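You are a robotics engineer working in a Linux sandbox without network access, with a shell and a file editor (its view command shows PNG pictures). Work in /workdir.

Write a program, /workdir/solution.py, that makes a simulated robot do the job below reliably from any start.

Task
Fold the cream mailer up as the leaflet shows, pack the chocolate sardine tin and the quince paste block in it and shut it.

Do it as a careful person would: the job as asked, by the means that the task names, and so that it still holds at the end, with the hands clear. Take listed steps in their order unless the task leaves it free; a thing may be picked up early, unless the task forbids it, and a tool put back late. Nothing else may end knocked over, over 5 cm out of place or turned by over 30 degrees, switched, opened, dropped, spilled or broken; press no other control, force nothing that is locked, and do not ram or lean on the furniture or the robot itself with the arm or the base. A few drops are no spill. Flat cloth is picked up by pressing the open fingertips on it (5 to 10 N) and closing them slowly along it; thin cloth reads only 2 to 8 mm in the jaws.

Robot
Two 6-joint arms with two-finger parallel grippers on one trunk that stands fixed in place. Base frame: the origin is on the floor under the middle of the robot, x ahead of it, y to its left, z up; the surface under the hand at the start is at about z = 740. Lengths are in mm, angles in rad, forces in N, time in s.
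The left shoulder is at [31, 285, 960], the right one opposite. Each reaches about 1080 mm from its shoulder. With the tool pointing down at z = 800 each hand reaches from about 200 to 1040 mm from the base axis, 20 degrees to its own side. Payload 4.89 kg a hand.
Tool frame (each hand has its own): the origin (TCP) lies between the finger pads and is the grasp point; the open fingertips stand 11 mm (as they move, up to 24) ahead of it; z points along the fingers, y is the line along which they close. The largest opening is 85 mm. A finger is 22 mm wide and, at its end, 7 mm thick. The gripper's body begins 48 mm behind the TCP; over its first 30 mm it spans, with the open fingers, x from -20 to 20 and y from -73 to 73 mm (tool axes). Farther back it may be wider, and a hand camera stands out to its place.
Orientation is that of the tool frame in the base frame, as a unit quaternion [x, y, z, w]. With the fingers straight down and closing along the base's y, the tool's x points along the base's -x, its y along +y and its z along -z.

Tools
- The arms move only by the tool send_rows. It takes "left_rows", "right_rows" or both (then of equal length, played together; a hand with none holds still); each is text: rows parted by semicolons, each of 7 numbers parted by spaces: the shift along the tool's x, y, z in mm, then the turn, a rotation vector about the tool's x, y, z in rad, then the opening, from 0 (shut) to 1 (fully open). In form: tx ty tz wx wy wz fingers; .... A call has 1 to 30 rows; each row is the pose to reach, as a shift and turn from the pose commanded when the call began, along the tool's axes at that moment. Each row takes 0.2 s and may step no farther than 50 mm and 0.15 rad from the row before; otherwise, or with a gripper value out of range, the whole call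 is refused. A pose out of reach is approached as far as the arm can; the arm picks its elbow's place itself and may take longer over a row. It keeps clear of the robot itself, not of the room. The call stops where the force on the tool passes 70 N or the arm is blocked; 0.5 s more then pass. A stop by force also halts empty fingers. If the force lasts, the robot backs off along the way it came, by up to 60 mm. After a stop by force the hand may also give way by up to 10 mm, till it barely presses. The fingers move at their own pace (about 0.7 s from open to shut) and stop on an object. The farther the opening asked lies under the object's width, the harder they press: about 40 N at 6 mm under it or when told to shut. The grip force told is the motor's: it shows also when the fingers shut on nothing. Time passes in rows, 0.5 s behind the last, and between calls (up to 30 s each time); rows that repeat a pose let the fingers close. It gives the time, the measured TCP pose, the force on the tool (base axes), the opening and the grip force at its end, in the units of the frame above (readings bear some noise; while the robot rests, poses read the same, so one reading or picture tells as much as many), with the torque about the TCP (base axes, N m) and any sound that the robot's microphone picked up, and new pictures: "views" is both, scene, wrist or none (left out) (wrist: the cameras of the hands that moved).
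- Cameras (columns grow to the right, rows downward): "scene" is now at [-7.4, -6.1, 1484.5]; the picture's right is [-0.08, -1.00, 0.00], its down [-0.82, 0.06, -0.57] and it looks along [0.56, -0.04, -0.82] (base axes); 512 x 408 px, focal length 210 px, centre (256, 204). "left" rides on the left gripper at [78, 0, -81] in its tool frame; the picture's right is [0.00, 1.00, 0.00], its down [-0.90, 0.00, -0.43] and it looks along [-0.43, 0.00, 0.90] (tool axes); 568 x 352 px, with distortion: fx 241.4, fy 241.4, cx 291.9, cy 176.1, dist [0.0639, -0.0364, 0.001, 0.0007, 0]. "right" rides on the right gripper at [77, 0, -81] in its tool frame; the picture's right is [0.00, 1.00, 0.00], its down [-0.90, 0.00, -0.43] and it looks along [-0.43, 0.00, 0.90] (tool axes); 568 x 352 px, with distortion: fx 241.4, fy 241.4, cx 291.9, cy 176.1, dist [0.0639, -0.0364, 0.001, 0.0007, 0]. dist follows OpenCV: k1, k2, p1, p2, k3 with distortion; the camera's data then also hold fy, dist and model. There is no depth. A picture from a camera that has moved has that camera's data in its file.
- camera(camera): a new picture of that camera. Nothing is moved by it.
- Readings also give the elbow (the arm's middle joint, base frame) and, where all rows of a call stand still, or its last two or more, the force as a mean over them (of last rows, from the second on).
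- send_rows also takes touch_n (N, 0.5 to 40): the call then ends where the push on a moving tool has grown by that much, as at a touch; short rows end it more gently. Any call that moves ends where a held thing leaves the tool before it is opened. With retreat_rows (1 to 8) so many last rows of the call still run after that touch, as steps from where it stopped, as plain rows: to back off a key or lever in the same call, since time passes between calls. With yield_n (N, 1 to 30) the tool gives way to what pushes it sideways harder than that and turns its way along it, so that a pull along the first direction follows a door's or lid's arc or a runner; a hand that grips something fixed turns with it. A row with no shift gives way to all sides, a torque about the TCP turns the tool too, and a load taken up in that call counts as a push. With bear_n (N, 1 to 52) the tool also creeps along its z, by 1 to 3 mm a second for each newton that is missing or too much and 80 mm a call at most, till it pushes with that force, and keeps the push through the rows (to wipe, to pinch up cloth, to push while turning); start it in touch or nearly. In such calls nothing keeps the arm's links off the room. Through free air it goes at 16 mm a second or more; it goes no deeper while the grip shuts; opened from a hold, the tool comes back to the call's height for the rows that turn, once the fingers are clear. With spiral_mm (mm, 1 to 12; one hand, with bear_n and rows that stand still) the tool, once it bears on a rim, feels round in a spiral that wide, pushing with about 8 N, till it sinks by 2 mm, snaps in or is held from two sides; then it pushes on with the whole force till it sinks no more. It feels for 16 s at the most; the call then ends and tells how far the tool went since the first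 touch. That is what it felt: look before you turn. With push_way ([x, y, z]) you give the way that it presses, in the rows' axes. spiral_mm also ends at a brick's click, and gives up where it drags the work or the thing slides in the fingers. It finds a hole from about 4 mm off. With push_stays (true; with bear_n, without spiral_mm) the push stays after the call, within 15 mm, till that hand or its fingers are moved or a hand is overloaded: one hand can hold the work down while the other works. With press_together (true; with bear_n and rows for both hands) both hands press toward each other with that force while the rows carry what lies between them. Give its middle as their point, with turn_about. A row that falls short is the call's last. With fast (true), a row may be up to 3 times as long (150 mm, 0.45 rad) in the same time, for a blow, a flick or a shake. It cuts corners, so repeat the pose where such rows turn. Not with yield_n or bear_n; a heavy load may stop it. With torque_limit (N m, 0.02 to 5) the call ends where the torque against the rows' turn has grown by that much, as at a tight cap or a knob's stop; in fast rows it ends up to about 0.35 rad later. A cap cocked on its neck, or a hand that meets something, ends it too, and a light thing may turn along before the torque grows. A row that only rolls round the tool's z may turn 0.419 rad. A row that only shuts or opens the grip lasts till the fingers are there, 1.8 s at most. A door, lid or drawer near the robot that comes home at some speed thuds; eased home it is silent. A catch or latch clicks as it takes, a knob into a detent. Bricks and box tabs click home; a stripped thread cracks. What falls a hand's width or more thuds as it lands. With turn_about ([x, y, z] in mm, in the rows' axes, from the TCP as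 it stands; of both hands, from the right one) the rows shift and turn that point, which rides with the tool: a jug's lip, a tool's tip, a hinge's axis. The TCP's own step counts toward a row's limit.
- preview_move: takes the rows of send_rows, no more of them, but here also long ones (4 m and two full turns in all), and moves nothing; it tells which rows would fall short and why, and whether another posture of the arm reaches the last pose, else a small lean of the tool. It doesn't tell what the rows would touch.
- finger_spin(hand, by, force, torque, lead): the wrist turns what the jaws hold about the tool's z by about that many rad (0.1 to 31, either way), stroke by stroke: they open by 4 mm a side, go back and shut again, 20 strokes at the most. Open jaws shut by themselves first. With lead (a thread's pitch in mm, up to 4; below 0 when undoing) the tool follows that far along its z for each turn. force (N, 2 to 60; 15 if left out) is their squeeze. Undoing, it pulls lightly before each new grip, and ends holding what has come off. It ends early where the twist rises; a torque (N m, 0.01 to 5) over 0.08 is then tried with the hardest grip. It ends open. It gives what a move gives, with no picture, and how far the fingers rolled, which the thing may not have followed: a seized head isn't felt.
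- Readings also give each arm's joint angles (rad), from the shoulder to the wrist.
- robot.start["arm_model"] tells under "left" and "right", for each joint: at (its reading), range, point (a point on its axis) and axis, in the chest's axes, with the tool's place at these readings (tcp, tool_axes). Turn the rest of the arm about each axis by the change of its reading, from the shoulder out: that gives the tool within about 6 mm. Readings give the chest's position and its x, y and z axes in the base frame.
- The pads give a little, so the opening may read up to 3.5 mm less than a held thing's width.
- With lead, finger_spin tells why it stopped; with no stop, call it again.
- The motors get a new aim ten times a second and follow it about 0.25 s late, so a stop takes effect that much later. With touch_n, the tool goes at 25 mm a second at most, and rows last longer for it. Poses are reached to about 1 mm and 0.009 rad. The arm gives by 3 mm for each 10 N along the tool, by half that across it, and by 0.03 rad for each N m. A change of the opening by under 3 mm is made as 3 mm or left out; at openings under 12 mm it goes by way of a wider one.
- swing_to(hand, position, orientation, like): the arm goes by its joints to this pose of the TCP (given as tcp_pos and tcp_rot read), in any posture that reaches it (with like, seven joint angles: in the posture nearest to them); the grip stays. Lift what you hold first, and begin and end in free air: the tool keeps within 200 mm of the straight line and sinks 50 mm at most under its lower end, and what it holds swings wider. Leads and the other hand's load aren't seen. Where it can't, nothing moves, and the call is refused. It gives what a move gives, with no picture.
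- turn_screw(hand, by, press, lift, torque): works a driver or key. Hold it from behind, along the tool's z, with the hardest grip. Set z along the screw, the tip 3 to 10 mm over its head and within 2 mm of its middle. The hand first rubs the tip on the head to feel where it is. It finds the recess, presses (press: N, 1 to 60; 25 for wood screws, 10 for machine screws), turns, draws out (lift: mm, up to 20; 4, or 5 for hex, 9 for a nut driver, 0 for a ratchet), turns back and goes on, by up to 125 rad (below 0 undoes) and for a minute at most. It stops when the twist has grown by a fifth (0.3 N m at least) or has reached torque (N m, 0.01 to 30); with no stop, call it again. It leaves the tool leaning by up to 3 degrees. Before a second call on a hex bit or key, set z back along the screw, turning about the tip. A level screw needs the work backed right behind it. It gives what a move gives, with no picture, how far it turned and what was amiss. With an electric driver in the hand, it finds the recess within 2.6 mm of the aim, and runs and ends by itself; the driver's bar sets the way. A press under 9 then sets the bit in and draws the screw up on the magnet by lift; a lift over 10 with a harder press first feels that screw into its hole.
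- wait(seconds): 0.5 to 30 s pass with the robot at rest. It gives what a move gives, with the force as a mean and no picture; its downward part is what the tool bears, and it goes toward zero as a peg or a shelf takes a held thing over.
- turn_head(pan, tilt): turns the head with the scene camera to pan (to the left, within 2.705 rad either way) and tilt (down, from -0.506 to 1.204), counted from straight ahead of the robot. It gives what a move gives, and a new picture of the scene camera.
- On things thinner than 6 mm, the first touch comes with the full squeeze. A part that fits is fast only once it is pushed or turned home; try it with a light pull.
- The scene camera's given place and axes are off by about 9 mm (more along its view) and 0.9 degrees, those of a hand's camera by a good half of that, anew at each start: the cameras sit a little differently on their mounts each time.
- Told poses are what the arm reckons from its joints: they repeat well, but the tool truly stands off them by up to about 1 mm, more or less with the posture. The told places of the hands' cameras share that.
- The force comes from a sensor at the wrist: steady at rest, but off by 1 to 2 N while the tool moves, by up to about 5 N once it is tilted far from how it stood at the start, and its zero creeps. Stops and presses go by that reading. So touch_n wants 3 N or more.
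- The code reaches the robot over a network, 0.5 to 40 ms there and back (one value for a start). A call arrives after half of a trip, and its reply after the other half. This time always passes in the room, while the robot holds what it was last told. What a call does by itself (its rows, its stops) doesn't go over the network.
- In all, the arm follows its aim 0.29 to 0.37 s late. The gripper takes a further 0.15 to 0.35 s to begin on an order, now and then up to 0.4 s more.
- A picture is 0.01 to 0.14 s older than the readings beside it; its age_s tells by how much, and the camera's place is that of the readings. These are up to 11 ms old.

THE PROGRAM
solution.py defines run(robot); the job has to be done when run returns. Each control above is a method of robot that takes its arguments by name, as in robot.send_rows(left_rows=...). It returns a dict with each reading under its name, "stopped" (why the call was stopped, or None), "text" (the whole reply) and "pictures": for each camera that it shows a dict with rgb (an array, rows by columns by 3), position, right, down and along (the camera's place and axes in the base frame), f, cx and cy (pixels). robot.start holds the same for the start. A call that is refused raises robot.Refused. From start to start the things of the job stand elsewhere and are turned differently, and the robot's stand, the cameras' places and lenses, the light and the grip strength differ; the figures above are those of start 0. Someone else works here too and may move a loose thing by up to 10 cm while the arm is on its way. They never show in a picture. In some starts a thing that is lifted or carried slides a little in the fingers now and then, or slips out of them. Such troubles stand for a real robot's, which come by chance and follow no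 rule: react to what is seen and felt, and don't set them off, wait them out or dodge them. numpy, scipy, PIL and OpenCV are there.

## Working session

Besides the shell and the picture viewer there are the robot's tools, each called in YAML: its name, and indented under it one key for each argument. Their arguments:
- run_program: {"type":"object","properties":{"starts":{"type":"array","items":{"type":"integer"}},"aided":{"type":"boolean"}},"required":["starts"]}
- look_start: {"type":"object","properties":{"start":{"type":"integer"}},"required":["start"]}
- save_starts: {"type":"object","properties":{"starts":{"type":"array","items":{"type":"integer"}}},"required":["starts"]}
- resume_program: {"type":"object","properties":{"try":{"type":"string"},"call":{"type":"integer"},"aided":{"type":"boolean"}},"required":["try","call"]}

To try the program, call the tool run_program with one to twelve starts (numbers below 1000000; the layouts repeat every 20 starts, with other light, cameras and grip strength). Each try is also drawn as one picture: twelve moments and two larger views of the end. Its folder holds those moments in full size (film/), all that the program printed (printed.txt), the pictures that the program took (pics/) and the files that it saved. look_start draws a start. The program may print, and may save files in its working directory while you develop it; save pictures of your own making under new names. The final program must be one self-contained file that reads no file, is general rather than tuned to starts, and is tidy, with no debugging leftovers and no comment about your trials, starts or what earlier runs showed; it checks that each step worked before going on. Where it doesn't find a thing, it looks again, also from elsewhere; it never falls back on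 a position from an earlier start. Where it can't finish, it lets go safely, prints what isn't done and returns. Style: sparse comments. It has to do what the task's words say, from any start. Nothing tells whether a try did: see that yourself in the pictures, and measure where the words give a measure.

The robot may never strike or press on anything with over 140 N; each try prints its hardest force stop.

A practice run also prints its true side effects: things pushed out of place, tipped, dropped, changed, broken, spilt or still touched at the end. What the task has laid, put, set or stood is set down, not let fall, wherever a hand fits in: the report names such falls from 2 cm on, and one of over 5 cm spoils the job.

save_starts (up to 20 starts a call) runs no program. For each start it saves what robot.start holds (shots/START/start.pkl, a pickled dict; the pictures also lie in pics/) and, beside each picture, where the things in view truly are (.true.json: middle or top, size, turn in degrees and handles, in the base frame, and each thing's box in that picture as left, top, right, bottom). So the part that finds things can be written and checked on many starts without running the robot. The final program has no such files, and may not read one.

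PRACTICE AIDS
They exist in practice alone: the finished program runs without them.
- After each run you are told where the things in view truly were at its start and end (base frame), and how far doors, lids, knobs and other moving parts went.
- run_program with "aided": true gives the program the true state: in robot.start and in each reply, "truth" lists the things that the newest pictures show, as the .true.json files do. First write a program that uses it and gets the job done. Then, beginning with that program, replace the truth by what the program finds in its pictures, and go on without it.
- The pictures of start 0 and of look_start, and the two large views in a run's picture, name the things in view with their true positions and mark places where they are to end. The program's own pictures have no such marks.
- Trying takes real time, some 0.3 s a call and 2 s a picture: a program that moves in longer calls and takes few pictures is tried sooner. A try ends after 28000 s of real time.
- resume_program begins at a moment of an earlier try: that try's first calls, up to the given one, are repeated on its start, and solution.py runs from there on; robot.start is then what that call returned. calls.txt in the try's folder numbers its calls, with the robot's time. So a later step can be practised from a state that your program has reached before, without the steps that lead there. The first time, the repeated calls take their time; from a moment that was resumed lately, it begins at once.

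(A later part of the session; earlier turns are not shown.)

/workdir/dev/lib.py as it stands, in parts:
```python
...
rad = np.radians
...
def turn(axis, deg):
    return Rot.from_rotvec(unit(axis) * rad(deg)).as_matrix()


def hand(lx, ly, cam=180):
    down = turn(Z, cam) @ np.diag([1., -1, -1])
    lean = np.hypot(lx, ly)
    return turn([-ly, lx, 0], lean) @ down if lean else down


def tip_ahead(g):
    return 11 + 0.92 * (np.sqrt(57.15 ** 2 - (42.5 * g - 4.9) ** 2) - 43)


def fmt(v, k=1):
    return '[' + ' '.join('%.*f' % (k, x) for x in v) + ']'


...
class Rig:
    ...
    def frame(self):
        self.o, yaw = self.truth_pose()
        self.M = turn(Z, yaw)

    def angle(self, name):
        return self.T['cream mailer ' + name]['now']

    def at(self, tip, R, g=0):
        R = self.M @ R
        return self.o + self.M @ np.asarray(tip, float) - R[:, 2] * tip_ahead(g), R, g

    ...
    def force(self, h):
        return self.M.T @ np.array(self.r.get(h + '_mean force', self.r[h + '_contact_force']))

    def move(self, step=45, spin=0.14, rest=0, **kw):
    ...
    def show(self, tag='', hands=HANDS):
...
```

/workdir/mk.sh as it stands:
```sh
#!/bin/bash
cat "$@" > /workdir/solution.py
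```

run_program:
  starts: [1]
  aided: true

```text
start 1: the program ran to its end; ended at 110 s after 100 calls; force stops 0; side effects: parcel is still touched; picture: runs/018_start1/film.png
truly, at the start (base frame, mm): cream mailer middle [444.0, 214.0, 741.0], turned -87.0 degrees; chocolate sardine tin middle [583.0, -130.0, 758.0], turned -12.0 degrees; cream mailer inside top [448.0, 214.0, 743.0], turned -87.0 degrees; quince paste block middle [571.0, -223.0, 758.0], turned -5.0 degrees; cream mailer left lid wing middle [623.0, 332.0, 741.0], turned to 0.0 degrees (shut 90.0, open 0.0); order board middle [577.0, -177.0, 744.0], turned -8.0 degrees; cream mailer left back ear middle [530.0, 335.0, 741.0], turned to 0.0 degrees (shut 90.0, open 0.0); cream mailer lid middle [629.0, 224.0, 741.0], turned to -0.0 degrees (shut 90.0, open 0.0); cream mailer tuck flap middle [717.0, 229.0, 741.0], turned to -0.0 degrees (shut 90.0, open 0.0); cream mailer back wall middle [538.0, 219.0, 741.0], turned to -0.0 degrees (shut 90.0, open 0.0); cream mailer left outer wall middle [437.0, 342.0, 741.0], turned to -0.0 degrees (shut 90.0, open 0.0); leaflet middle [863.0, 169.0, 873.0], turned -89.0 degrees; cream mailer left wall top middle [435.0, 379.0, 741.0], turned to 0.0 degrees (shut 90.0, open 0.0); cream mailer right inner wall middle [455.0, 11.0, 741.0], turned to 0.0 degrees (shut 90.0, open 0.0); cream mailer right lid wing middle [635.0, 117.0, 741.0], turned to 0.0 degrees (shut 90.0, open 0.0); cream mailer left inner wall middle [433.0, 417.0, 741.0], turned to 0.0 degrees (shut 90.0, open 0.0)
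truly, at the end (base frame, mm): cream mailer middle [445.0, 214.0, 741.0], turned -87.0 degrees; chocolate sardine tin middle [583.0, -130.0, 758.0], turned -12.0 degrees; cream mailer inside top [449.0, 214.0, 743.0], turned -87.0 degrees; quince paste block middle [571.0, -223.0, 758.0], turned -5.0 degrees; cream mailer front wall middle [352.0, 209.0, 741.0], turned to -0.0 degrees (shut 90.0, open 0.0); cream mailer back wall middle [539.0, 219.0, 741.0], turned to 0.0 degrees (shut 90.0, open 0.0); cream mailer right front ear middle [360.0, 92.0, 742.0], turned to 0.0 degrees (shut 90.0, open 0.0); cream mailer right outer wall middle [453.0, 86.0, 741.0], turned to 0.0 degrees (shut 90.0, open 0.0); cream mailer right back ear middle [544.0, 103.0, 741.0], turned to 0.0 degrees (shut 90.0, open 0.0); cream mailer left front ear middle [347.0, 325.0, 742.0], turned to 0.0 degrees (shut 90.0, open 0.0); cream mailer left outer wall middle [438.0, 342.0, 741.0], turned to 0.0 degrees (shut 90.0, open 0.0); cream mailer left back ear middle [531.0, 335.0, 741.0], turned to 0.0 degrees (shut 90.0, open 0.0); cream mailer right wall top middle [455.0, 48.0, 742.0], turned to -0.0 degrees (shut 90.0, open 0.0); cream mailer lid middle [631.0, 224.0, 741.0], turned to -0.0 degrees (shut 90.0, open 0.0); cream mailer left wall top middle [436.0, 379.0, 742.0], turned to -0.0 degrees (shut 90.0, open 0.0); cream mailer right lid wing middle [637.0, 117.0, 741.0], turned to 0.0 degrees (shut 90.0, open 0.0)
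truly, parts that move: cream mailer left lid wing turns from 90 (shut) to 0 (open) degrees: 0 at the start, 0 to 0 on the way, 0 at the end; cream mailer left back ear turns from 90 (shut) to 0 (open) degrees: 0 at the start, 0 to 0 on the way, 0 at the end; cream mailer lid turns from 90 (shut) to 0 (open) degrees: -0 at the start, -0 to -0 on the way, -0 at the end; cream mailer tuck flap turns from 90 (shut) to 0 (open) degrees: -0 at the start, -0 to -0 on the way, -0 at the end; cream mailer back wall turns from 90 (shut) to 0 (open) degrees: -0 at the start, -0 to -0 on the way, 0 at the end; cream mailer left outer wall turns from 90 (shut) to 0 (open) degrees: -0 at the start, -0 to -0 on the way, 0 at the end; cream mailer left wall top turns from 90 (shut) to 0 (open) degrees: 0 at the start, 0 to 0 on the way, -0 at the end; cream mailer right inner wall turns from 90 (shut) to 0 (open) degrees: 0 at the start, 0 to 0 on the way, -0 at the end
#3 7s hold L[14.9 -24.8 6.9] F[-10.7 1.2 44.8] R[-140.7 -25.6 15.3] F[-0.4 0.1 0.2] M[-0.0 -0.2 0.1] t0 
N6 da2 sp0.0: start [-133.3 -25.3 0.6] F[-5.4 -0.3 0.3] a-0.0 -> d[1.0 -0.4 10.6] F[-3.8 0.7 -1.9] a9.0 slip -0.2 then a9.0 F[-3.9 0.6 -2.0] LF [-10.5 0.8 45.1]
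N6 da10 sp0.0: start [-130.6 -25.1 2.2] F[-5.1 -1.6 7.5] a-0.0 -> d[2.7 -0.5 9.0] F[0.6 0.1 -1.5] a-0.0 slip 9.0 then a-0.0 F[0.2 0.1 -1.3] LF [-10.1 0.9 45.1]
N6 da10 sp1.5: start [-131.3 -25.1 2.1] F[-5.4 -2.1 8.8] a-0.0 -> d[4.3 -1.0 8.6] F[-0.1 -0.4 0.1] a-0.0 slip 8.6 then a-0.0 F[-0.3 -0.2 -0.3] LF [-9.8 0.9 44.9]
N12 da10 sp0.0: start [-123.6 -24.4 2.7] F[-9.0 -1.7 13.7] a-0.0 -> d[3.8 -0.8 6.2] F[-0.1 0.3 -0.1] a-0.0 slip 6.2 then a-0.0 F[-0.1 0.2 -0.5] LF [-9.1 0.9 44.7]
N12 da5 sp1.0: start [-116.4 -24.1 3.1] F[-7.7 1.1 11.5] a-0.0 -> d[5.9 -1.7 4.5] F[2.4 1.2 -5.6] a-0.0 slip 4.5 then a-0.0 F[2.4 1.3 -6.0] LF [-8.5 1.0 44.6]
N8 da5 sp3.0: start [-110.6 -24.5 2.9] F[-7.3 -0.5 10.6] a-0.0 -> d[13.0 -0.8 21.1] F[3.1 1.8 -7.3] a-0.0 slip 21.1 then a-0.0 F[3.3 1.7 -7.0] LF [-7.9 0.9 44.4]
N8 da5 sp3.0: start [-101.9 -24.2 2.7] F[-5.4 -1.3 8.3] a-0.0 -> d[12.1 -0.9 21.4] F[4.1 0.8 -6.4] a-0.0 slip 21.4 then a-0.0 F[3.8 0.8 -6.7] LF [-7.3 0.9 44.2]
#100 110s  L[16.6 -24.7 7.3] F[-7.3 0.9 44.5] R[-110.8 -25.4 10.4] F[-0.3 0.0 0.2] M[1.2 -0.1 0.2] t0
```

```bash
cd /workdir && cat > lg.py <<'E'
import sys,re,numpy as np,json
from scipy.spatial.transform import Rotation as Rot
sys.path.insert(0,'dev')
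from lib import *
t=open(sys.argv[1]).read().split('--- call ')[1:]
h=sys.argv[2]; a,b=int(sys.argv[3]),int(sys.argv[4])
o,M=np.array([0,0,740.]),np.eye(3)
if len(sys.argv)>5: o[:2]=float(sys.argv[5]),float(sys.argv[6]); M=turn(Z,float(sys.argv[7]))
for c in t:
    n=int(c.split()[0])
    if a<=n<=b and h+'_tcp_pos' in c:
        g=lambda k:json.loads((re.search(h+'_'+k+': (.*)',c) or [0,'[0,0,0]'])[1])
        R=Rot.from_quat(g('tcp_rot')).as_matrix(); p=M.T@(np.array(g('tcp_pos'))+R[:,2]*tip_ahead(g('opening')/85.2)-o)
        print(n,fmt(p),'z',fmt(M.T@R[:,2],3),'F',fmt(M.T@g('contact_force')),fmt(M.T@g('mean force')),'T',fmt(M.T@g('wrist_torque'),2),g('opening'),g('grip_force'),' | '.join(l[:150] for l in c.split('\n')[1:] if l and not re.match(r'(left_|right_|left joints|right joints|time|chest|head)',l)))
E
python3 lg.py runs/018_start1/log.txt right 4 32 444 214 3.3
```

```text
4 [-140.4 -24.9 0.2] z [-0.001 -0.001 -1.000] F [-2.8 -0.9 4.4] [-2.5 -1.3 4.6] T [-0.02 -0.12 -0.01] 0.0 23.8 
5 [-137.9 -24.7 1.3] z [-0.001 -0.001 -1.000] F [-1.0 -0.0 0.1] [-0.9 0.1 0.1] T [0.00 -0.13 0.01] 0.0 23.9 
6 [-137.1 -25.1 0.8] z [-0.001 -0.001 -1.000] F [-1.1 0.2 -0.1] [0.0 0.0 0.0] T [-0.03 -0.16 0.01] 0.0 23.9 
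7 [-136.2 -25.0 0.5] z [-0.001 -0.001 -1.000] F [-1.2 0.4 0.0] [0.0 0.0 0.0] T [-0.06 -0.17 0.01] 0.0 23.8 
8 [-134.8 -24.8 -0.0] z [-0.001 -0.001 -1.000] F [-1.0 0.4 -0.5] [0.0 0.0 0.0] T [-0.07 -0.13 0.00] 0.0 23.5 
9 [-134.1 -25.2 1.0] z [-0.001 -0.001 -1.000] F [-1.1 -0.0 -0.4] [0.0 0.0 0.0] T [-0.01 -0.15 0.00] 0.0 23.6 
10 [-132.8 -24.7 0.5] z [-0.001 -0.001 -1.000] F [-1.5 0.3 1.0] [0.0 0.0 0.0] T [-0.01 -0.08 0.00] 0.0 23.7 
11 [-133.6 -24.6 0.6] z [-0.004 -0.001 -1.000] F [-4.5 0.8 0.3] [0.0 0.0 0.0] T [-0.08 -0.03 0.01] 0.0 24.0 
12 [-133.4 -24.6 0.6] z [-0.007 -0.001 -1.000] F [-6.3 -0.2 0.4] [0.0 0.0 0.0] T [0.02 0.03 0.00] 0.0 23.8 
13 [-132.4 -25.0 11.2] z [-0.007 -0.001 -1.000] F [-4.7 0.8 -1.8] [0.0 0.0 0.0] T [0.02 0.13 -0.02] 0.0 24.2 
14 [-132.3 -25.0 11.2] z [-0.007 -0.001 -1.000] F [-4.8 0.5 -1.9] [-4.8 0.7 -1.9] T [0.05 0.09 -0.02] 0.0 24.0 
15 [-143.3 -24.1 10.6] z [-0.001 -0.001 -1.000] F [0.2 0.2 0.1] [0.0 0.0 0.0] T [-0.01 0.04 0.00] 0.0 24.1 
16 [-136.7 -24.5 1.3] z [-0.001 -0.001 -1.000] F [-0.7 -0.2 0.7] [-0.8 -0.2 0.6] T [0.00 -0.10 0.01] 0.0 23.3 
17 [-135.2 -24.5 0.7] z [-0.001 -0.001 -1.000] F [-0.8 -0.3 0.1] [0.0 0.0 0.0] T [0.02 -0.09 0.02] 0.0 24.1 
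18 [-134.5 -24.6 0.2] z [-0.001 -0.001 -1.000] F [-0.6 -0.1 0.3] [0.0 0.0 0.0] T [0.01 -0.08 0.02] 0.0 24.3 
19 [-133.8 -24.6 1.0] z [-0.001 -0.001 -1.000] F [-1.3 0.2 1.0] [0.0 0.0 0.0] T [-0.04 -0.12 0.03] 0.0 24.1 
20 [-132.6 -24.2 1.9] z [-0.001 -0.001 -1.000] F [-3.2 -0.6 4.0] [0.0 0.0 0.0] T [0.02 -0.13 -0.01] 0.0 24.0 
21 [-131.9 -24.3 2.3] z [-0.004 0.002 -1.000] F [-4.2 0.7 5.0] [0.0 0.0 0.0] T [0.04 -0.08 -0.01] 0.0 23.6 
22 [-131.5 -24.2 2.3] z [-0.004 -0.001 -1.000] F [-5.1 -1.0 6.8] [0.0 0.0 0.0] T [-0.04 -0.09 -0.01] 0.0 24.0 
23 [-130.9 -24.6 2.4] z [-0.004 0.002 -1.000] F [-5.0 0.7 6.0] [0.0 0.0 0.0] T [0.01 -0.09 -0.02] 0.0 23.6 
24 [-130.7 -24.5 2.2] z [-0.004 -0.001 -1.000] F [-5.9 -1.8 8.1] [0.0 0.0 0.0] T [-0.06 -0.07 0.00] 0.0 23.9 
25 [-128.0 -25.0 11.2] z [-0.001 -0.001 -1.000] F [-0.2 -0.1 -0.9] [0.0 0.0 0.0] T [-0.00 -0.01 0.01] 0.0 23.9 
26 [-128.1 -25.0 11.2] z [-0.001 -0.001 -1.000] F [-0.5 -0.3 -0.8] [-0.5 -0.0 -0.7] T [0.03 -0.05 0.01] 0.0 23.9 
27 [-140.9 -24.4 10.6] z [-0.001 -0.001 -1.000] F [-0.0 -0.2 0.0] [0.0 0.0 0.0] T [0.04 0.02 0.00] 0.0 23.7 
28 [-133.6 -25.2 1.3] z [-0.001 -0.001 -1.000] F [-0.6 0.2 0.3] [-0.6 0.2 0.1] T [-0.03 -0.07 0.01] 0.0 23.8 
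29 [-132.6 -24.7 1.5] z [-0.001 -0.001 -1.000] F [-1.8 0.0 2.3] [0.0 0.0 0.0] T [0.02 -0.04 0.01] 0.0 23.7 
30 [-132.0 -24.7 2.3] z [-0.001 -0.001 -1.000] F [-2.8 -0.7 4.6] [0.0 0.0 0.0] T [0.00 -0.09 -0.01] 0.0 23.4 
31 [-131.6 -24.6 2.2] z [-0.004 -0.001 -1.000] F [-4.8 -1.4 6.3] [0.0 0.0 0.0] T [0.05 -0.06 0.00] 0.0 24.4 
32 [-131.4 -24.4 2.3] z [-0.004 -0.001 -1.000] F [-4.9 -1.5 7.1] [0.0 0.0 0.0] T [0.03 -0.03 -0.01] 0.0 24.2 
```

```bash
cd /workdir
cat > dev/e5.py <<'E'


def run(robot):
    b = Rig(robot); b.frame()
    RH = hand(25, 20)
    R = hand(-4.5, 0, 270)
    g = 0.75
    inw = R[:, 1] * np.sign(R[0, 1])
    A = lambda p: b.at(np.array(p) + inw * 42.6 * g, R, g)
    tip = lambda: b.tip('right') - inw * 42.6 * g
    y = -35
    b.move(left=b.at([20, 5, 80], RH), right=A([-135, y, 80]), rest=2)
    b.move(left=b.at([20, 5, 15], RH), right=A([-135, y, 15]), rest=1, views='both')
    b.move(left=b.at([20, 5, -6], RH), step=4, rest=2); b.show('hold')
    b.move(right=A([-133, y, -2]), step=4, rest=2)
    floor = tip()[2]; print('floor', fmt(tip()), fmt(b.force('right')), b.r['right_opening'])
    x = -128
    for hover, N, da, spiral, top in ((0.6, 6, 2, 0, 10), (1.2, 6, 2, 0, 10), (1.8, 6, 5, 0.5, 10), (1.0, 8, 5, 1, 50), (0.6, 8, 5, 1, 50)):
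        p = np.array([x - 2, y, floor + hover])
        b.move(right=[A(p + [-4, 0, 3]), A(p + [-4, 0, 0]), A(p + [-4, 0, 0]), A(p)], rest=2)
        zero = b.force('right')
        for _ in range(8):
            f = -(b.force('right') - zero)[0]
            if f > N - 1: break
            p[2] += np.clip(floor + hover - tip()[2], -0.3, 0.3)
            p[0] += 1.2 if f < 1.5 else min(1.2, (N - f) / 4 + .2)
            b.move(right=A(p), rest=1)
        t0 = tip(); f0 = b.force('right') - zero; a0 = b.angle('front wall')
        arc = [p + 69 * np.array([1 - np.cos(rad(a)), 0, np.sin(rad(a))]) + min(a / 10, 1 + a / 100) * spiral * np.array([np.cos(rad(a)), 0, -np.sin(rad(a))]) for a in np.arange(da, top + .1, da)]
        b.move(right=[A(q) for q in arc])
        t1 = tip() - t0; a1 = b.angle('front wall')
        s = 'h%.1f N%d da%d sp%.1f: cmd %.1f start %s F%s a%.1f -> d%s F%s a%.1f slip %.1f' % (hover, N, da, spiral, p[0], fmt(t0), fmt(f0), a0, fmt(t1), fmt(b.force('right') - zero), a1, t1[2] - 69 * (np.sin(rad(a1)) - np.sin(rad(a0))))
        b.move(right=A(arc[-1]), rest=1)
        print(s, 'then a%.1f F%s' % (b.angle('front wall'), fmt(b.force('right') - zero)), 'LF', fmt(b.force('left')))
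        b.move(right=[A(arc[-1] + [-8, 0, 0]), A([x - 10, y, arc[-1][2]]), A([x - 10, y, 10])])
        if b.angle('front wall') > 5: break
    b.show()
E
./mk.sh dev/lib.py dev/e5.py
```

```text
(no output)
```

run_program:
  starts: [1]
  aided: true

```text
start 1: the program ran to its end; ended at 77 s after 62 calls; force stops 0; side effects: parcel is still touched; picture: runs/019_start1/film.png
truly, at the start (base frame, mm): cream mailer middle [444.0, 214.0, 741.0], turned -87.0 degrees; chocolate sardine tin middle [583.0, -130.0, 758.0], turned -12.0 degrees; cream mailer inside top [448.0, 214.0, 743.0], turned -87.0 degrees; quince paste block middle [571.0, -223.0, 758.0], turned -5.0 degrees; cream mailer left lid wing middle [623.0, 332.0, 741.0], turned to 0.0 degrees (shut 90.0, open 0.0); order board middle [577.0, -177.0, 744.0], turned -8.0 degrees; cream mailer left back ear middle [530.0, 335.0, 741.0], turned to 0.0 degrees (shut 90.0, open 0.0); cream mailer lid middle [629.0, 224.0, 741.0], turned to -0.0 degrees (shut 90.0, open 0.0); cream mailer tuck flap middle [717.0, 229.0, 741.0], turned to -0.0 degrees (shut 90.0, open 0.0); cream mailer back wall middle [538.0, 219.0, 741.0], turned to -0.0 degrees (shut 90.0, open 0.0); cream mailer left outer wall middle [437.0, 342.0, 741.0], turned to -0.0 degrees (shut 90.0, open 0.0); leaflet middle [863.0, 169.0, 873.0], turned -89.0 degrees; cream mailer left wall top middle [435.0, 379.0, 741.0], turned to 0.0 degrees (shut 90.0, open 0.0); cream mailer right inner wall middle [455.0, 11.0, 741.0], turned to 0.0 degrees (shut 90.0, open 0.0); cream mailer right lid wing middle [635.0, 117.0, 741.0], turned to 0.0 degrees (shut 90.0, open 0.0); cream mailer left inner wall middle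 [433.0, 417.0, 741.0], turned to 0.0 degrees (shut 90.0, open 0.0)
truly, at the end (base frame, mm): cream mailer middle [445.0, 214.0, 741.0], turned -87.0 degrees; cream mailer inside top [449.0, 214.0, 743.0], turned -87.0 degrees; cream mailer front wall middle [355.0, 209.0, 755.0], turned to 22.8 degrees (shut 90.0, open 0.0); cream mailer back wall middle [539.0, 219.0, 741.0], turned to 0.0 degrees (shut 90.0, open 0.0); cream mailer right front ear middle [362.0, 93.0, 754.0], turned to 0.0 degrees (shut 90.0, open 0.0); cream mailer left outer wall middle [438.0, 342.0, 741.0], turned to 0.0 degrees (shut 90.0, open 0.0); cream mailer left back ear middle [531.0, 335.0, 741.0], turned to 0.0 degrees (shut 90.0, open 0.0); cream mailer right back ear middle [544.0, 103.0, 741.0], turned to 0.0 degrees (shut 90.0, open 0.0); cream mailer right outer wall middle [453.0, 86.0, 741.0], turned to 0.0 degrees (shut 90.0, open 0.0); cream mailer left front ear middle [349.0, 325.0, 754.0], turned to 0.0 degrees (shut 90.0, open 0.0); cream mailer lid middle [630.0, 224.0, 741.0], turned to -0.0 degrees (shut 90.0, open 0.0); cream mailer left wall top middle [436.0, 379.0, 742.0], turned to -0.0 degrees (shut 90.0, open 0.0); cream mailer right wall top middle [455.0, 48.0, 742.0], turned to -0.0 degrees (shut 90.0, open 0.0); cream mailer left inner wall middle [434.0, 417.0, 742.0], turned to -0.0 degrees (shut 90.0, open 0.0); cream mailer right lid wing middle [637.0, 117.0, 741.0], turned to 0.0 degrees (shut 90.0, open 0.0); cream mailer right inner wall middle [457.0, 11.0, 742.0], turned to -0.0 degrees (shut 90.0, open 0.0)
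truly, parts that move: cream mailer left lid wing turns from 90 (shut) to 0 (open) degrees: 0 at the start, 0 to 0 on the way, 0 at the end; cream mailer left back ear turns from 90 (shut) to 0 (open) degrees: 0 at the start, 0 to 0 on the way, 0 at the end; cream mailer lid turns from 90 (shut) to 0 (open) degrees: -0 at the start, -0 to -0 on the way, -0 at the end; cream mailer tuck flap turns from 90 (shut) to 0 (open) degrees: -0 at the start, -0 to -0 on the way, -0 at the end; cream mailer back wall turns from 90 (shut) to 0 (open) degrees: -0 at the start, -0 to -0 on the way, 0 at the end; cream mailer left outer wall turns from 90 (shut) to 0 (open) degrees: -0 at the start, -0 to -0 on the way, 0 at the end; cream mailer left wall top turns from 90 (shut) to 0 (open) degrees: 0 at the start, 0 to 0 on the way, -0 at the end; cream mailer right inner wall turns from 90 (shut) to 0 (open) degrees: 0 at the start, 0 to 0 on the way, -0 at the end
#3 7s hold L[20.2 5.2 7.0] F[-10.8 1.2 44.8] R[-104.4 -35.6 17.8] F[-0.3 0.3 -0.0] M[-0.0 -0.2 0.1] t0 
floor [-134.1 -35.7 0.1] [-1.1 -0.3 4.0] 64.7
h0.6 N6 da2 sp0.0: cmd -123.3 start [-126.5 -35.6 0.5] F[-5.8 -0.8 0.4] a0.0 -> d[1.1 -0.0 10.8] F[-5.0 -0.1 -2.1] a9.1 slip -0.1 then a9.3 F[-5.0 -0.2 -2.2] LF [-10.3 0.8 45.1]
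h1.2 N6 da2 sp0.0: cmd -121.4 start [-123.8 -35.4 2.2] F[-3.6 -0.6 5.3] a-0.0 -> d[2.4 -0.0 9.5] F[0.6 0.3 -1.2] a-0.0 slip 9.5 then a-0.0 F[0.4 -0.1 -1.2] LF [-10.0 0.8 45.1]
h1.8 N6 da5 sp0.5: cmd -120.8 start [-122.4 -35.3 2.5] F[-3.2 1.3 3.7] a-0.0 -> d[3.2 0.6 9.2] F[-0.0 -0.1 -0.7] a-0.0 slip 9.2 then a-0.0 F[-0.3 0.1 -0.4] LF [-9.5 0.8 45.0]
h1.0 N8 da5 sp1.0: cmd -120.6 start [-121.6 -34.8 2.1] F[-3.8 0.9 6.9] a-0.0 -> d[26.5 -0.5 49.2] F[0.0 0.6 -0.2] a-0.0 slip 49.2 then a-0.0 F[0.0 0.6 -0.1] LF [-9.0 0.8 44.8]
h0.6 N8 da5 sp1.0: cmd -122.2 start [-125.4 -34.9 0.9] F[-8.6 -1.3 -1.5] a0.8 -> d[26.3 0.0 52.7] F[-6.5 0.1 0.4] a51.2 slip -0.1 then a51.3 F[-6.7 -0.0 0.6] LF [-7.9 0.8 44.5]
#62 77s  L[21.4 5.3 7.0] F[-7.9 0.6 45.6] R[-106.3 -34.7 11.9] F[-0.7 0.3 -0.1] M[1.2 -0.3 0.3] t0 fw=23
```

```bash
cd /workdir && grep -l -i "stopped" runs/0{09,10,11,12}_start13/log.txt; python3 lg.py runs/012_start13/log.txt left 14 24 391 104 0; tail -32 runs/012_start13/solution.py
```

```text
runs/012_start13/log.txt
14 [-143.8 34.3 1.9] z [-0.002 -0.002 -1.000] F [-0.3 0.3 0.3] [0.0 0.0 0.0] T [-0.04 -0.05 0.03] 0.0 25.5 
15 [-151.0 34.6 29.6] z [-0.002 -0.002 -1.000] F [-0.1 0.3 0.2] [0.0 0.0 0.0] T [-0.04 -0.03 -0.01] 0.0 25.7 
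16 [-145.9 34.9 28.8] z [0.074 0.002 -0.997] F [0.0 0.4 0.2] [0.0 0.1 0.4] T [-0.05 -0.01 0.01] 0.0 25.5 
17 [-141.8 34.2 2.7] z [0.074 0.002 -0.997] F [-0.5 0.4 0.3] [0.0 0.0 0.0] T [-0.07 -0.07 0.00] 0.0 25.7 
18 [-141.3 34.9 0.8] z [0.072 0.002 -0.997] F [-1.2 0.9 5.1] [0.0 0.0 0.0] T [-0.01 0.02 0.01] 0.0 26.0 
19 [-139.0 34.9 1.3] z [0.066 0.004 -0.998] F [0.2 -0.4 0.8] [0.0 0.0 0.0] T [0.01 -0.03 0.00] 0.0 26.0 stops so far: 1, the hardest at 111 N | stopped in row 5 (left hand): the force on the tool passed its limit at 111 N (the readings are from after the stop); the commanded pose is now the me
20 [-136.9 35.4 0.9] z [0.068 0.004 -0.998] F [0.0 -0.2 0.1] [0.0 0.0 0.0] T [0.01 -0.01 0.01] 0.0 25.8 stops so far: 2, the hardest at 111 N | stopped in row 2 (left hand): the force on the tool passed its limit at 71 N (the readings are from after the stop); the commanded pose is now the mea
21 [-133.6 35.2 2.9] z [0.068 0.002 -0.998] F [-1.6 0.8 -0.1] [0.0 0.0 0.0] T [-0.09 -0.04 0.00] 0.0 25.7 stops so far: 2, the hardest at 111 N
22 [-133.9 35.2 6.9] z [0.068 0.002 -0.998] F [0.0 0.0 -0.2] [0.0 0.0 0.0] T [0.02 -0.02 0.01] 0.0 26.0 stops so far: 2, the hardest at 111 N
23 [-133.8 35.3 10.1] z [0.068 0.002 -0.998] F [-0.4 0.2 -0.3] [0.0 0.0 0.0] T [-0.03 -0.07 -0.01] 0.0 25.3 stops so far: 2, the hardest at 111 N
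24 [-132.5 35.3 12.7] z [0.068 0.002 -0.998] F [-0.9 0.4 -0.3] [0.0 0.0 0.0] T [-0.06 -0.13 -0.02] 0.0 25.3 stops so far: 2, the hardest at 111 N
        r=-59-x
        at=lambda a:b.pose([-59-r*np.cos(rad(a)),35,z+r*np.sin(rad(a))],turn([0,1,0],a*follow)@R,g,off)
        b.move(left=at(0),step=1)
        for a in (0,3,6,9,12,16,20,24,28,32,36,40):
            if a>top: break
            b.move(left=at(a),step=3)
            f=b.force('left'); now=FW()
            out.append('%d:%.1f(%.0f,%.1f)'%(a,now,f[0],f[2]))
            if now<a-8: break
        else: a=40
        if back and now>a-12:
            b.move(left=[at(q) for q in range(int(now),3,-2)],step=2)
            b.move(left=b.pose([-133,35,z+3],R,g,off),step=2)
        print(name,x,' '.join(out))
        b.move(left=b.pose([-140,35,30],R,g,off),rest=1); b.show('',['left'])
    P=np.array([0,-42.5,0]); X=np.array([-11,0,0])
    trial('x',D,0,X,4.5,z0=-1,top=12)
    trial('x',turn([0,1,0],-4)@D,0,X,4.5,z0=-1)
    trial('pad',turn([0,1,0],-4)@DY,1,P,4.5,z0=-1)
    R=turn([0,1,0],-25)@D; off=np.array([-11,0,0])
    b.move(left=b.pose([-150,35,60],R,0,off),rest=3)
    def at(a,r,d=0): return b.pose([-59-r*np.cos(rad(a))-d*np.sin(rad(a)),35,1.5+r*np.sin(rad(a))-d*np.cos(rad(a))],R,0,off)
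    b.move(left=b.pose([-140,35,10.5],R,0,off),rest=1); b.show()
    if FW()<8: return
    b.move(left=[at(10,69,1.5),at(20,66,1.5),at(30,62,1.5)],step=4); b.show()
    a0=30
    for a in (45,60,75,90,105,120,135):
        b.move(left=[at(q,58,1.5) for q in range(a0,a+1,5)],step=8,rest=1); b.show('to %d'%a,['left'])
        a0=a-45 if a>70 else a-30
        b.move(left=[at(q,58,1.5) for q in range(a,a0-1,-5)],step=8,rest=1); b.show('  rel',['left'])
    for k in range(3):
        b.note(robot.wait(seconds=10)); b.show('wait',[])
```

```bash
cd /workdir && ls && ls dev runs && cat dev/lib.py
```

```text
dev
dump.py
dump2.py
lg.py
mk.sh
mont.py
pics
runs
shots
solution.py
start0
dev:
e1.py
e2.py
e3.py
e4.py
e5.py
g1.py
g2.py
g3.py
geo.py
lib.py
ortho.py
s1.py

runs:
002_start13
003_start13
004_start13
005_start13
006_start13
007_start13
008_start13
009_start13
010_start13
011_start13
012_start13
013_start13
014_start13
015_start13
016_start1
017_start1
017_start11
017_start12
017_start4
018_start1
019_start1
import time
import numpy as np
from scipy.spatial.transform import Rotation as Rot

HANDS = ('left', 'right')
rad = np.radians
X, Y, Z = np.eye(3)


class Failed(Exception):
    pass


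def unit(v):
    v = np.asarray(v, float)
    return v / np.linalg.norm(v)


def turn(axis, deg):
    return Rot.from_rotvec(unit(axis) * rad(deg)).as_matrix()


def hand(lx, ly, cam=180):
    down = turn(Z, cam) @ np.diag([1., -1, -1])
    lean = np.hypot(lx, ly)
    return turn([-ly, lx, 0], lean) @ down if lean else down


def tip_ahead(g):
    return 11 + 0.92 * (np.sqrt(57.15 ** 2 - (42.5 * g - 4.9) ** 2) - 43)


def fmt(v, k=1):
    return '[' + ' '.join('%.*f' % (k, x) for x in v) + ']'


PIVOT = {'front wall': (-59, 0), 'back wall': (59, 0), 'left outer wall': (0, 93), 'right outer wall': (0, -93)}


class Rig:
    def __init__(self, robot):
        self.robot = robot
        self.r = robot.start
        self.aim = {}
        self.n = 0
        self.log = open('log.txt', 'w')
        self.T = {}
        self.t0 = time.time()
        for h in HANDS:
            self.sync(h, self.r[h + '_opening'] / 85.2)
        self.note(self.r)

    def note(self, r):
        self.r = r if 'left_tcp_pos' in r else self.r
        self.fresh = set()
        for t in r.get('truth') or []:
            self.T[t['name']] = t
            self.fresh.add(t['name'])

    def sync(self, h, g=None):
        g = self.aim[h][2] if g is None else min(g, 1)
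        self.aim[h] = (np.array(self.r[h + '_tcp_pos']), Rot.from_quat(self.r[h + '_tcp_rot']).as_matrix(), g)

    def truth_pose(self):
        m = self.T['cream mailer']
        a, p = [(0, 0)], [m['centre'][:2]]
        for n, q in PIVOT.items():
            if 'cream mailer ' + n in self.fresh:
                a.append(q); p.append(self.T['cream mailer ' + n]['pivot'][:2])
        a, p = np.array(a, float) @ [1, 1j], np.array(p) @ [1, 1j]
        w = ((p - p.mean()) * np.conj(a - a.mean())).sum() + 8000 * np.exp(1j * rad(m['yaw'] + 90))
        o = p.mean() - w / abs(w) * a.mean()
        return np.array([o.real, o.imag, 740]), np.degrees(np.angle(w))

    def frame(self):
        self.o, yaw = self.truth_pose()
        self.M = turn(Z, yaw)

    def angle(self, name):
        return self.T['cream mailer ' + name]['now']

    def at(self, tip, R, g=0):
        R = self.M @ R
        return self.o + self.M @ np.asarray(tip, float) - R[:, 2] * tip_ahead(g), R, g

    def tip(self, h):
        R = Rot.from_quat(self.r[h + '_tcp_rot']).as_matrix()
        p = np.array(self.r[h + '_tcp_pos']) + R[:, 2] * tip_ahead(self.aim[h][2])
        return self.M.T @ (p - self.o)

    def force(self, h):
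        return self.M.T @ np.array(self.r.get(h + '_mean force', self.r[h + '_contact_force']))

    def move(self, step=45, spin=0.14, rest=0, **kw):
        paths = {h: kw.pop(h) for h in HANDS if h in kw}
        paths = {h: [w] if isinstance(w, tuple) else list(w) for h, w in paths.items()}
        rows = {h: [] for h in paths}
        last = {h: self.aim[h] for h in paths}
        for i in range(max(map(len, paths.values()))):
            goal = {h: w[min(i, len(w) - 1)] for h, w in paths.items()}
            w = {h: Rot.from_matrix(last[h][1].T @ goal[h][1]).as_rotvec() for h in paths}
            n = max(int(max(np.linalg.norm(goal[h][0] - last[h][0]) / step, np.linalg.norm(w[h]) / spin) - 1e-6) + 1 for h in paths)
            for h in paths:
                (p0, R0, g0), (p1, R1, g1) = last[h], goal[h]
                for k in np.arange(1, n + 1) / n:
                    rows[h].append((p0 + (p1 - p0) * k, R0 @ Rot.from_rotvec(w[h] * k).as_matrix(), g0 + (g1 - g0) * k))
            last = goal
        for h in paths:
            rows[h] += [rows[h][-1]] * rest
        views = kw.pop('views', None)
        while any(rows.values()):
            n = min(30, len(next(iter(rows.values()))))
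            for h in paths:
                n = min([n] + [i for i, q in enumerate(rows[h][:n]) if Rot.from_matrix(self.aim[h][1].T @ q[1]).magnitude() > 2.6])
            args = dict(kw)
            for h in paths:
                p0, R0, _ = self.aim[h]
                args[h + '_rows'] = ';'.join(' '.join('%.4f' % v for v in np.r_[R0.T @ (p - p0), Rot.from_matrix(R0.T @ R).as_rotvec(), g]) for p, R, g in rows[h][:n])
                self.aim[h] = rows[h][n - 1]
                rows[h] = rows[h][n:]
            if views and not any(rows.values()):
                args['views'] = views
            r = self.robot.send_rows(**args)
            self.record(r)
            short = 'out of reach' in r['text']
            if r['stopped'] or short or 'bear_n' in kw:
                for h in HANDS if r['stopped'] else paths:
                    self.sync(h)
            if short:
                raise Failed('out of reach')
            if r['stopped']:
                return r['stopped']

    def record(self, r):
        self.n += 1
        self.note(r)
        self.log.write('--- call %d\n%s\n' % (self.n, r['text']))
        self.log.flush()
        for l in r['text'].split('\n'):
            if ('sound' in l or 'reach' in l or 'stop' in l or 'heard' in l or 'click' in l):
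                print('  #%d %s' % (self.n, l[:200]))

    def wait(self, s):
        while s > 0:
            self.record(self.robot.wait(seconds=min(s, 30)))
            s -= 30

    def cam(self, name):
        r = self.robot.camera(camera=name)
        self.record(r)
        return r['pictures'][name]

    def show(self, tag='', hands=HANDS):
        short = lambda n: ''.join(w[0] for w in n.split()[2:]) if 'lid wing' not in n else n.split()[2][0] + 'wing'
        a = ' '.join('%s=%.0f' % (short(n), self.T[n]['now']) for n in sorted(self.fresh) if 'now' in self.T[n] and abs(self.T[n]['now']) > 0.6)
        o, yaw = self.truth_pose()
        d = self.M.T @ (o - self.o)
        dy = yaw - np.degrees(np.arctan2(self.M[1, 0], self.M[0, 0]))
        print('#%d %.0fs %s ' % (self.n, self.r['time'], tag) + ' '.join('%s%s F%s' % (h[0].upper(), fmt(self.tip(h)), fmt(self.force(h))) for h in hands) + ' M%s t%.0f ' % (fmt([d[0], d[1], dy]), self.T['cream mailer']['tilt']) + a)


class Crease:
    def __init__(self, point, flat, up):
        self.point, self.flat, self.up = (np.array(v, float) for v in (point, flat, up))

    def along(self, a):
        return self.flat * np.cos(rad(a)) + self.up * np.sin(rad(a))

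    def behind(self, a, r, R, gap=0):
        m = self.along(a + 90)
        return self.point + r * self.along(a) - (1.5 + gap + 11 * abs(m @ R[:, 0]) + 6.5 * abs(m @ R[:, 1])) * m
```

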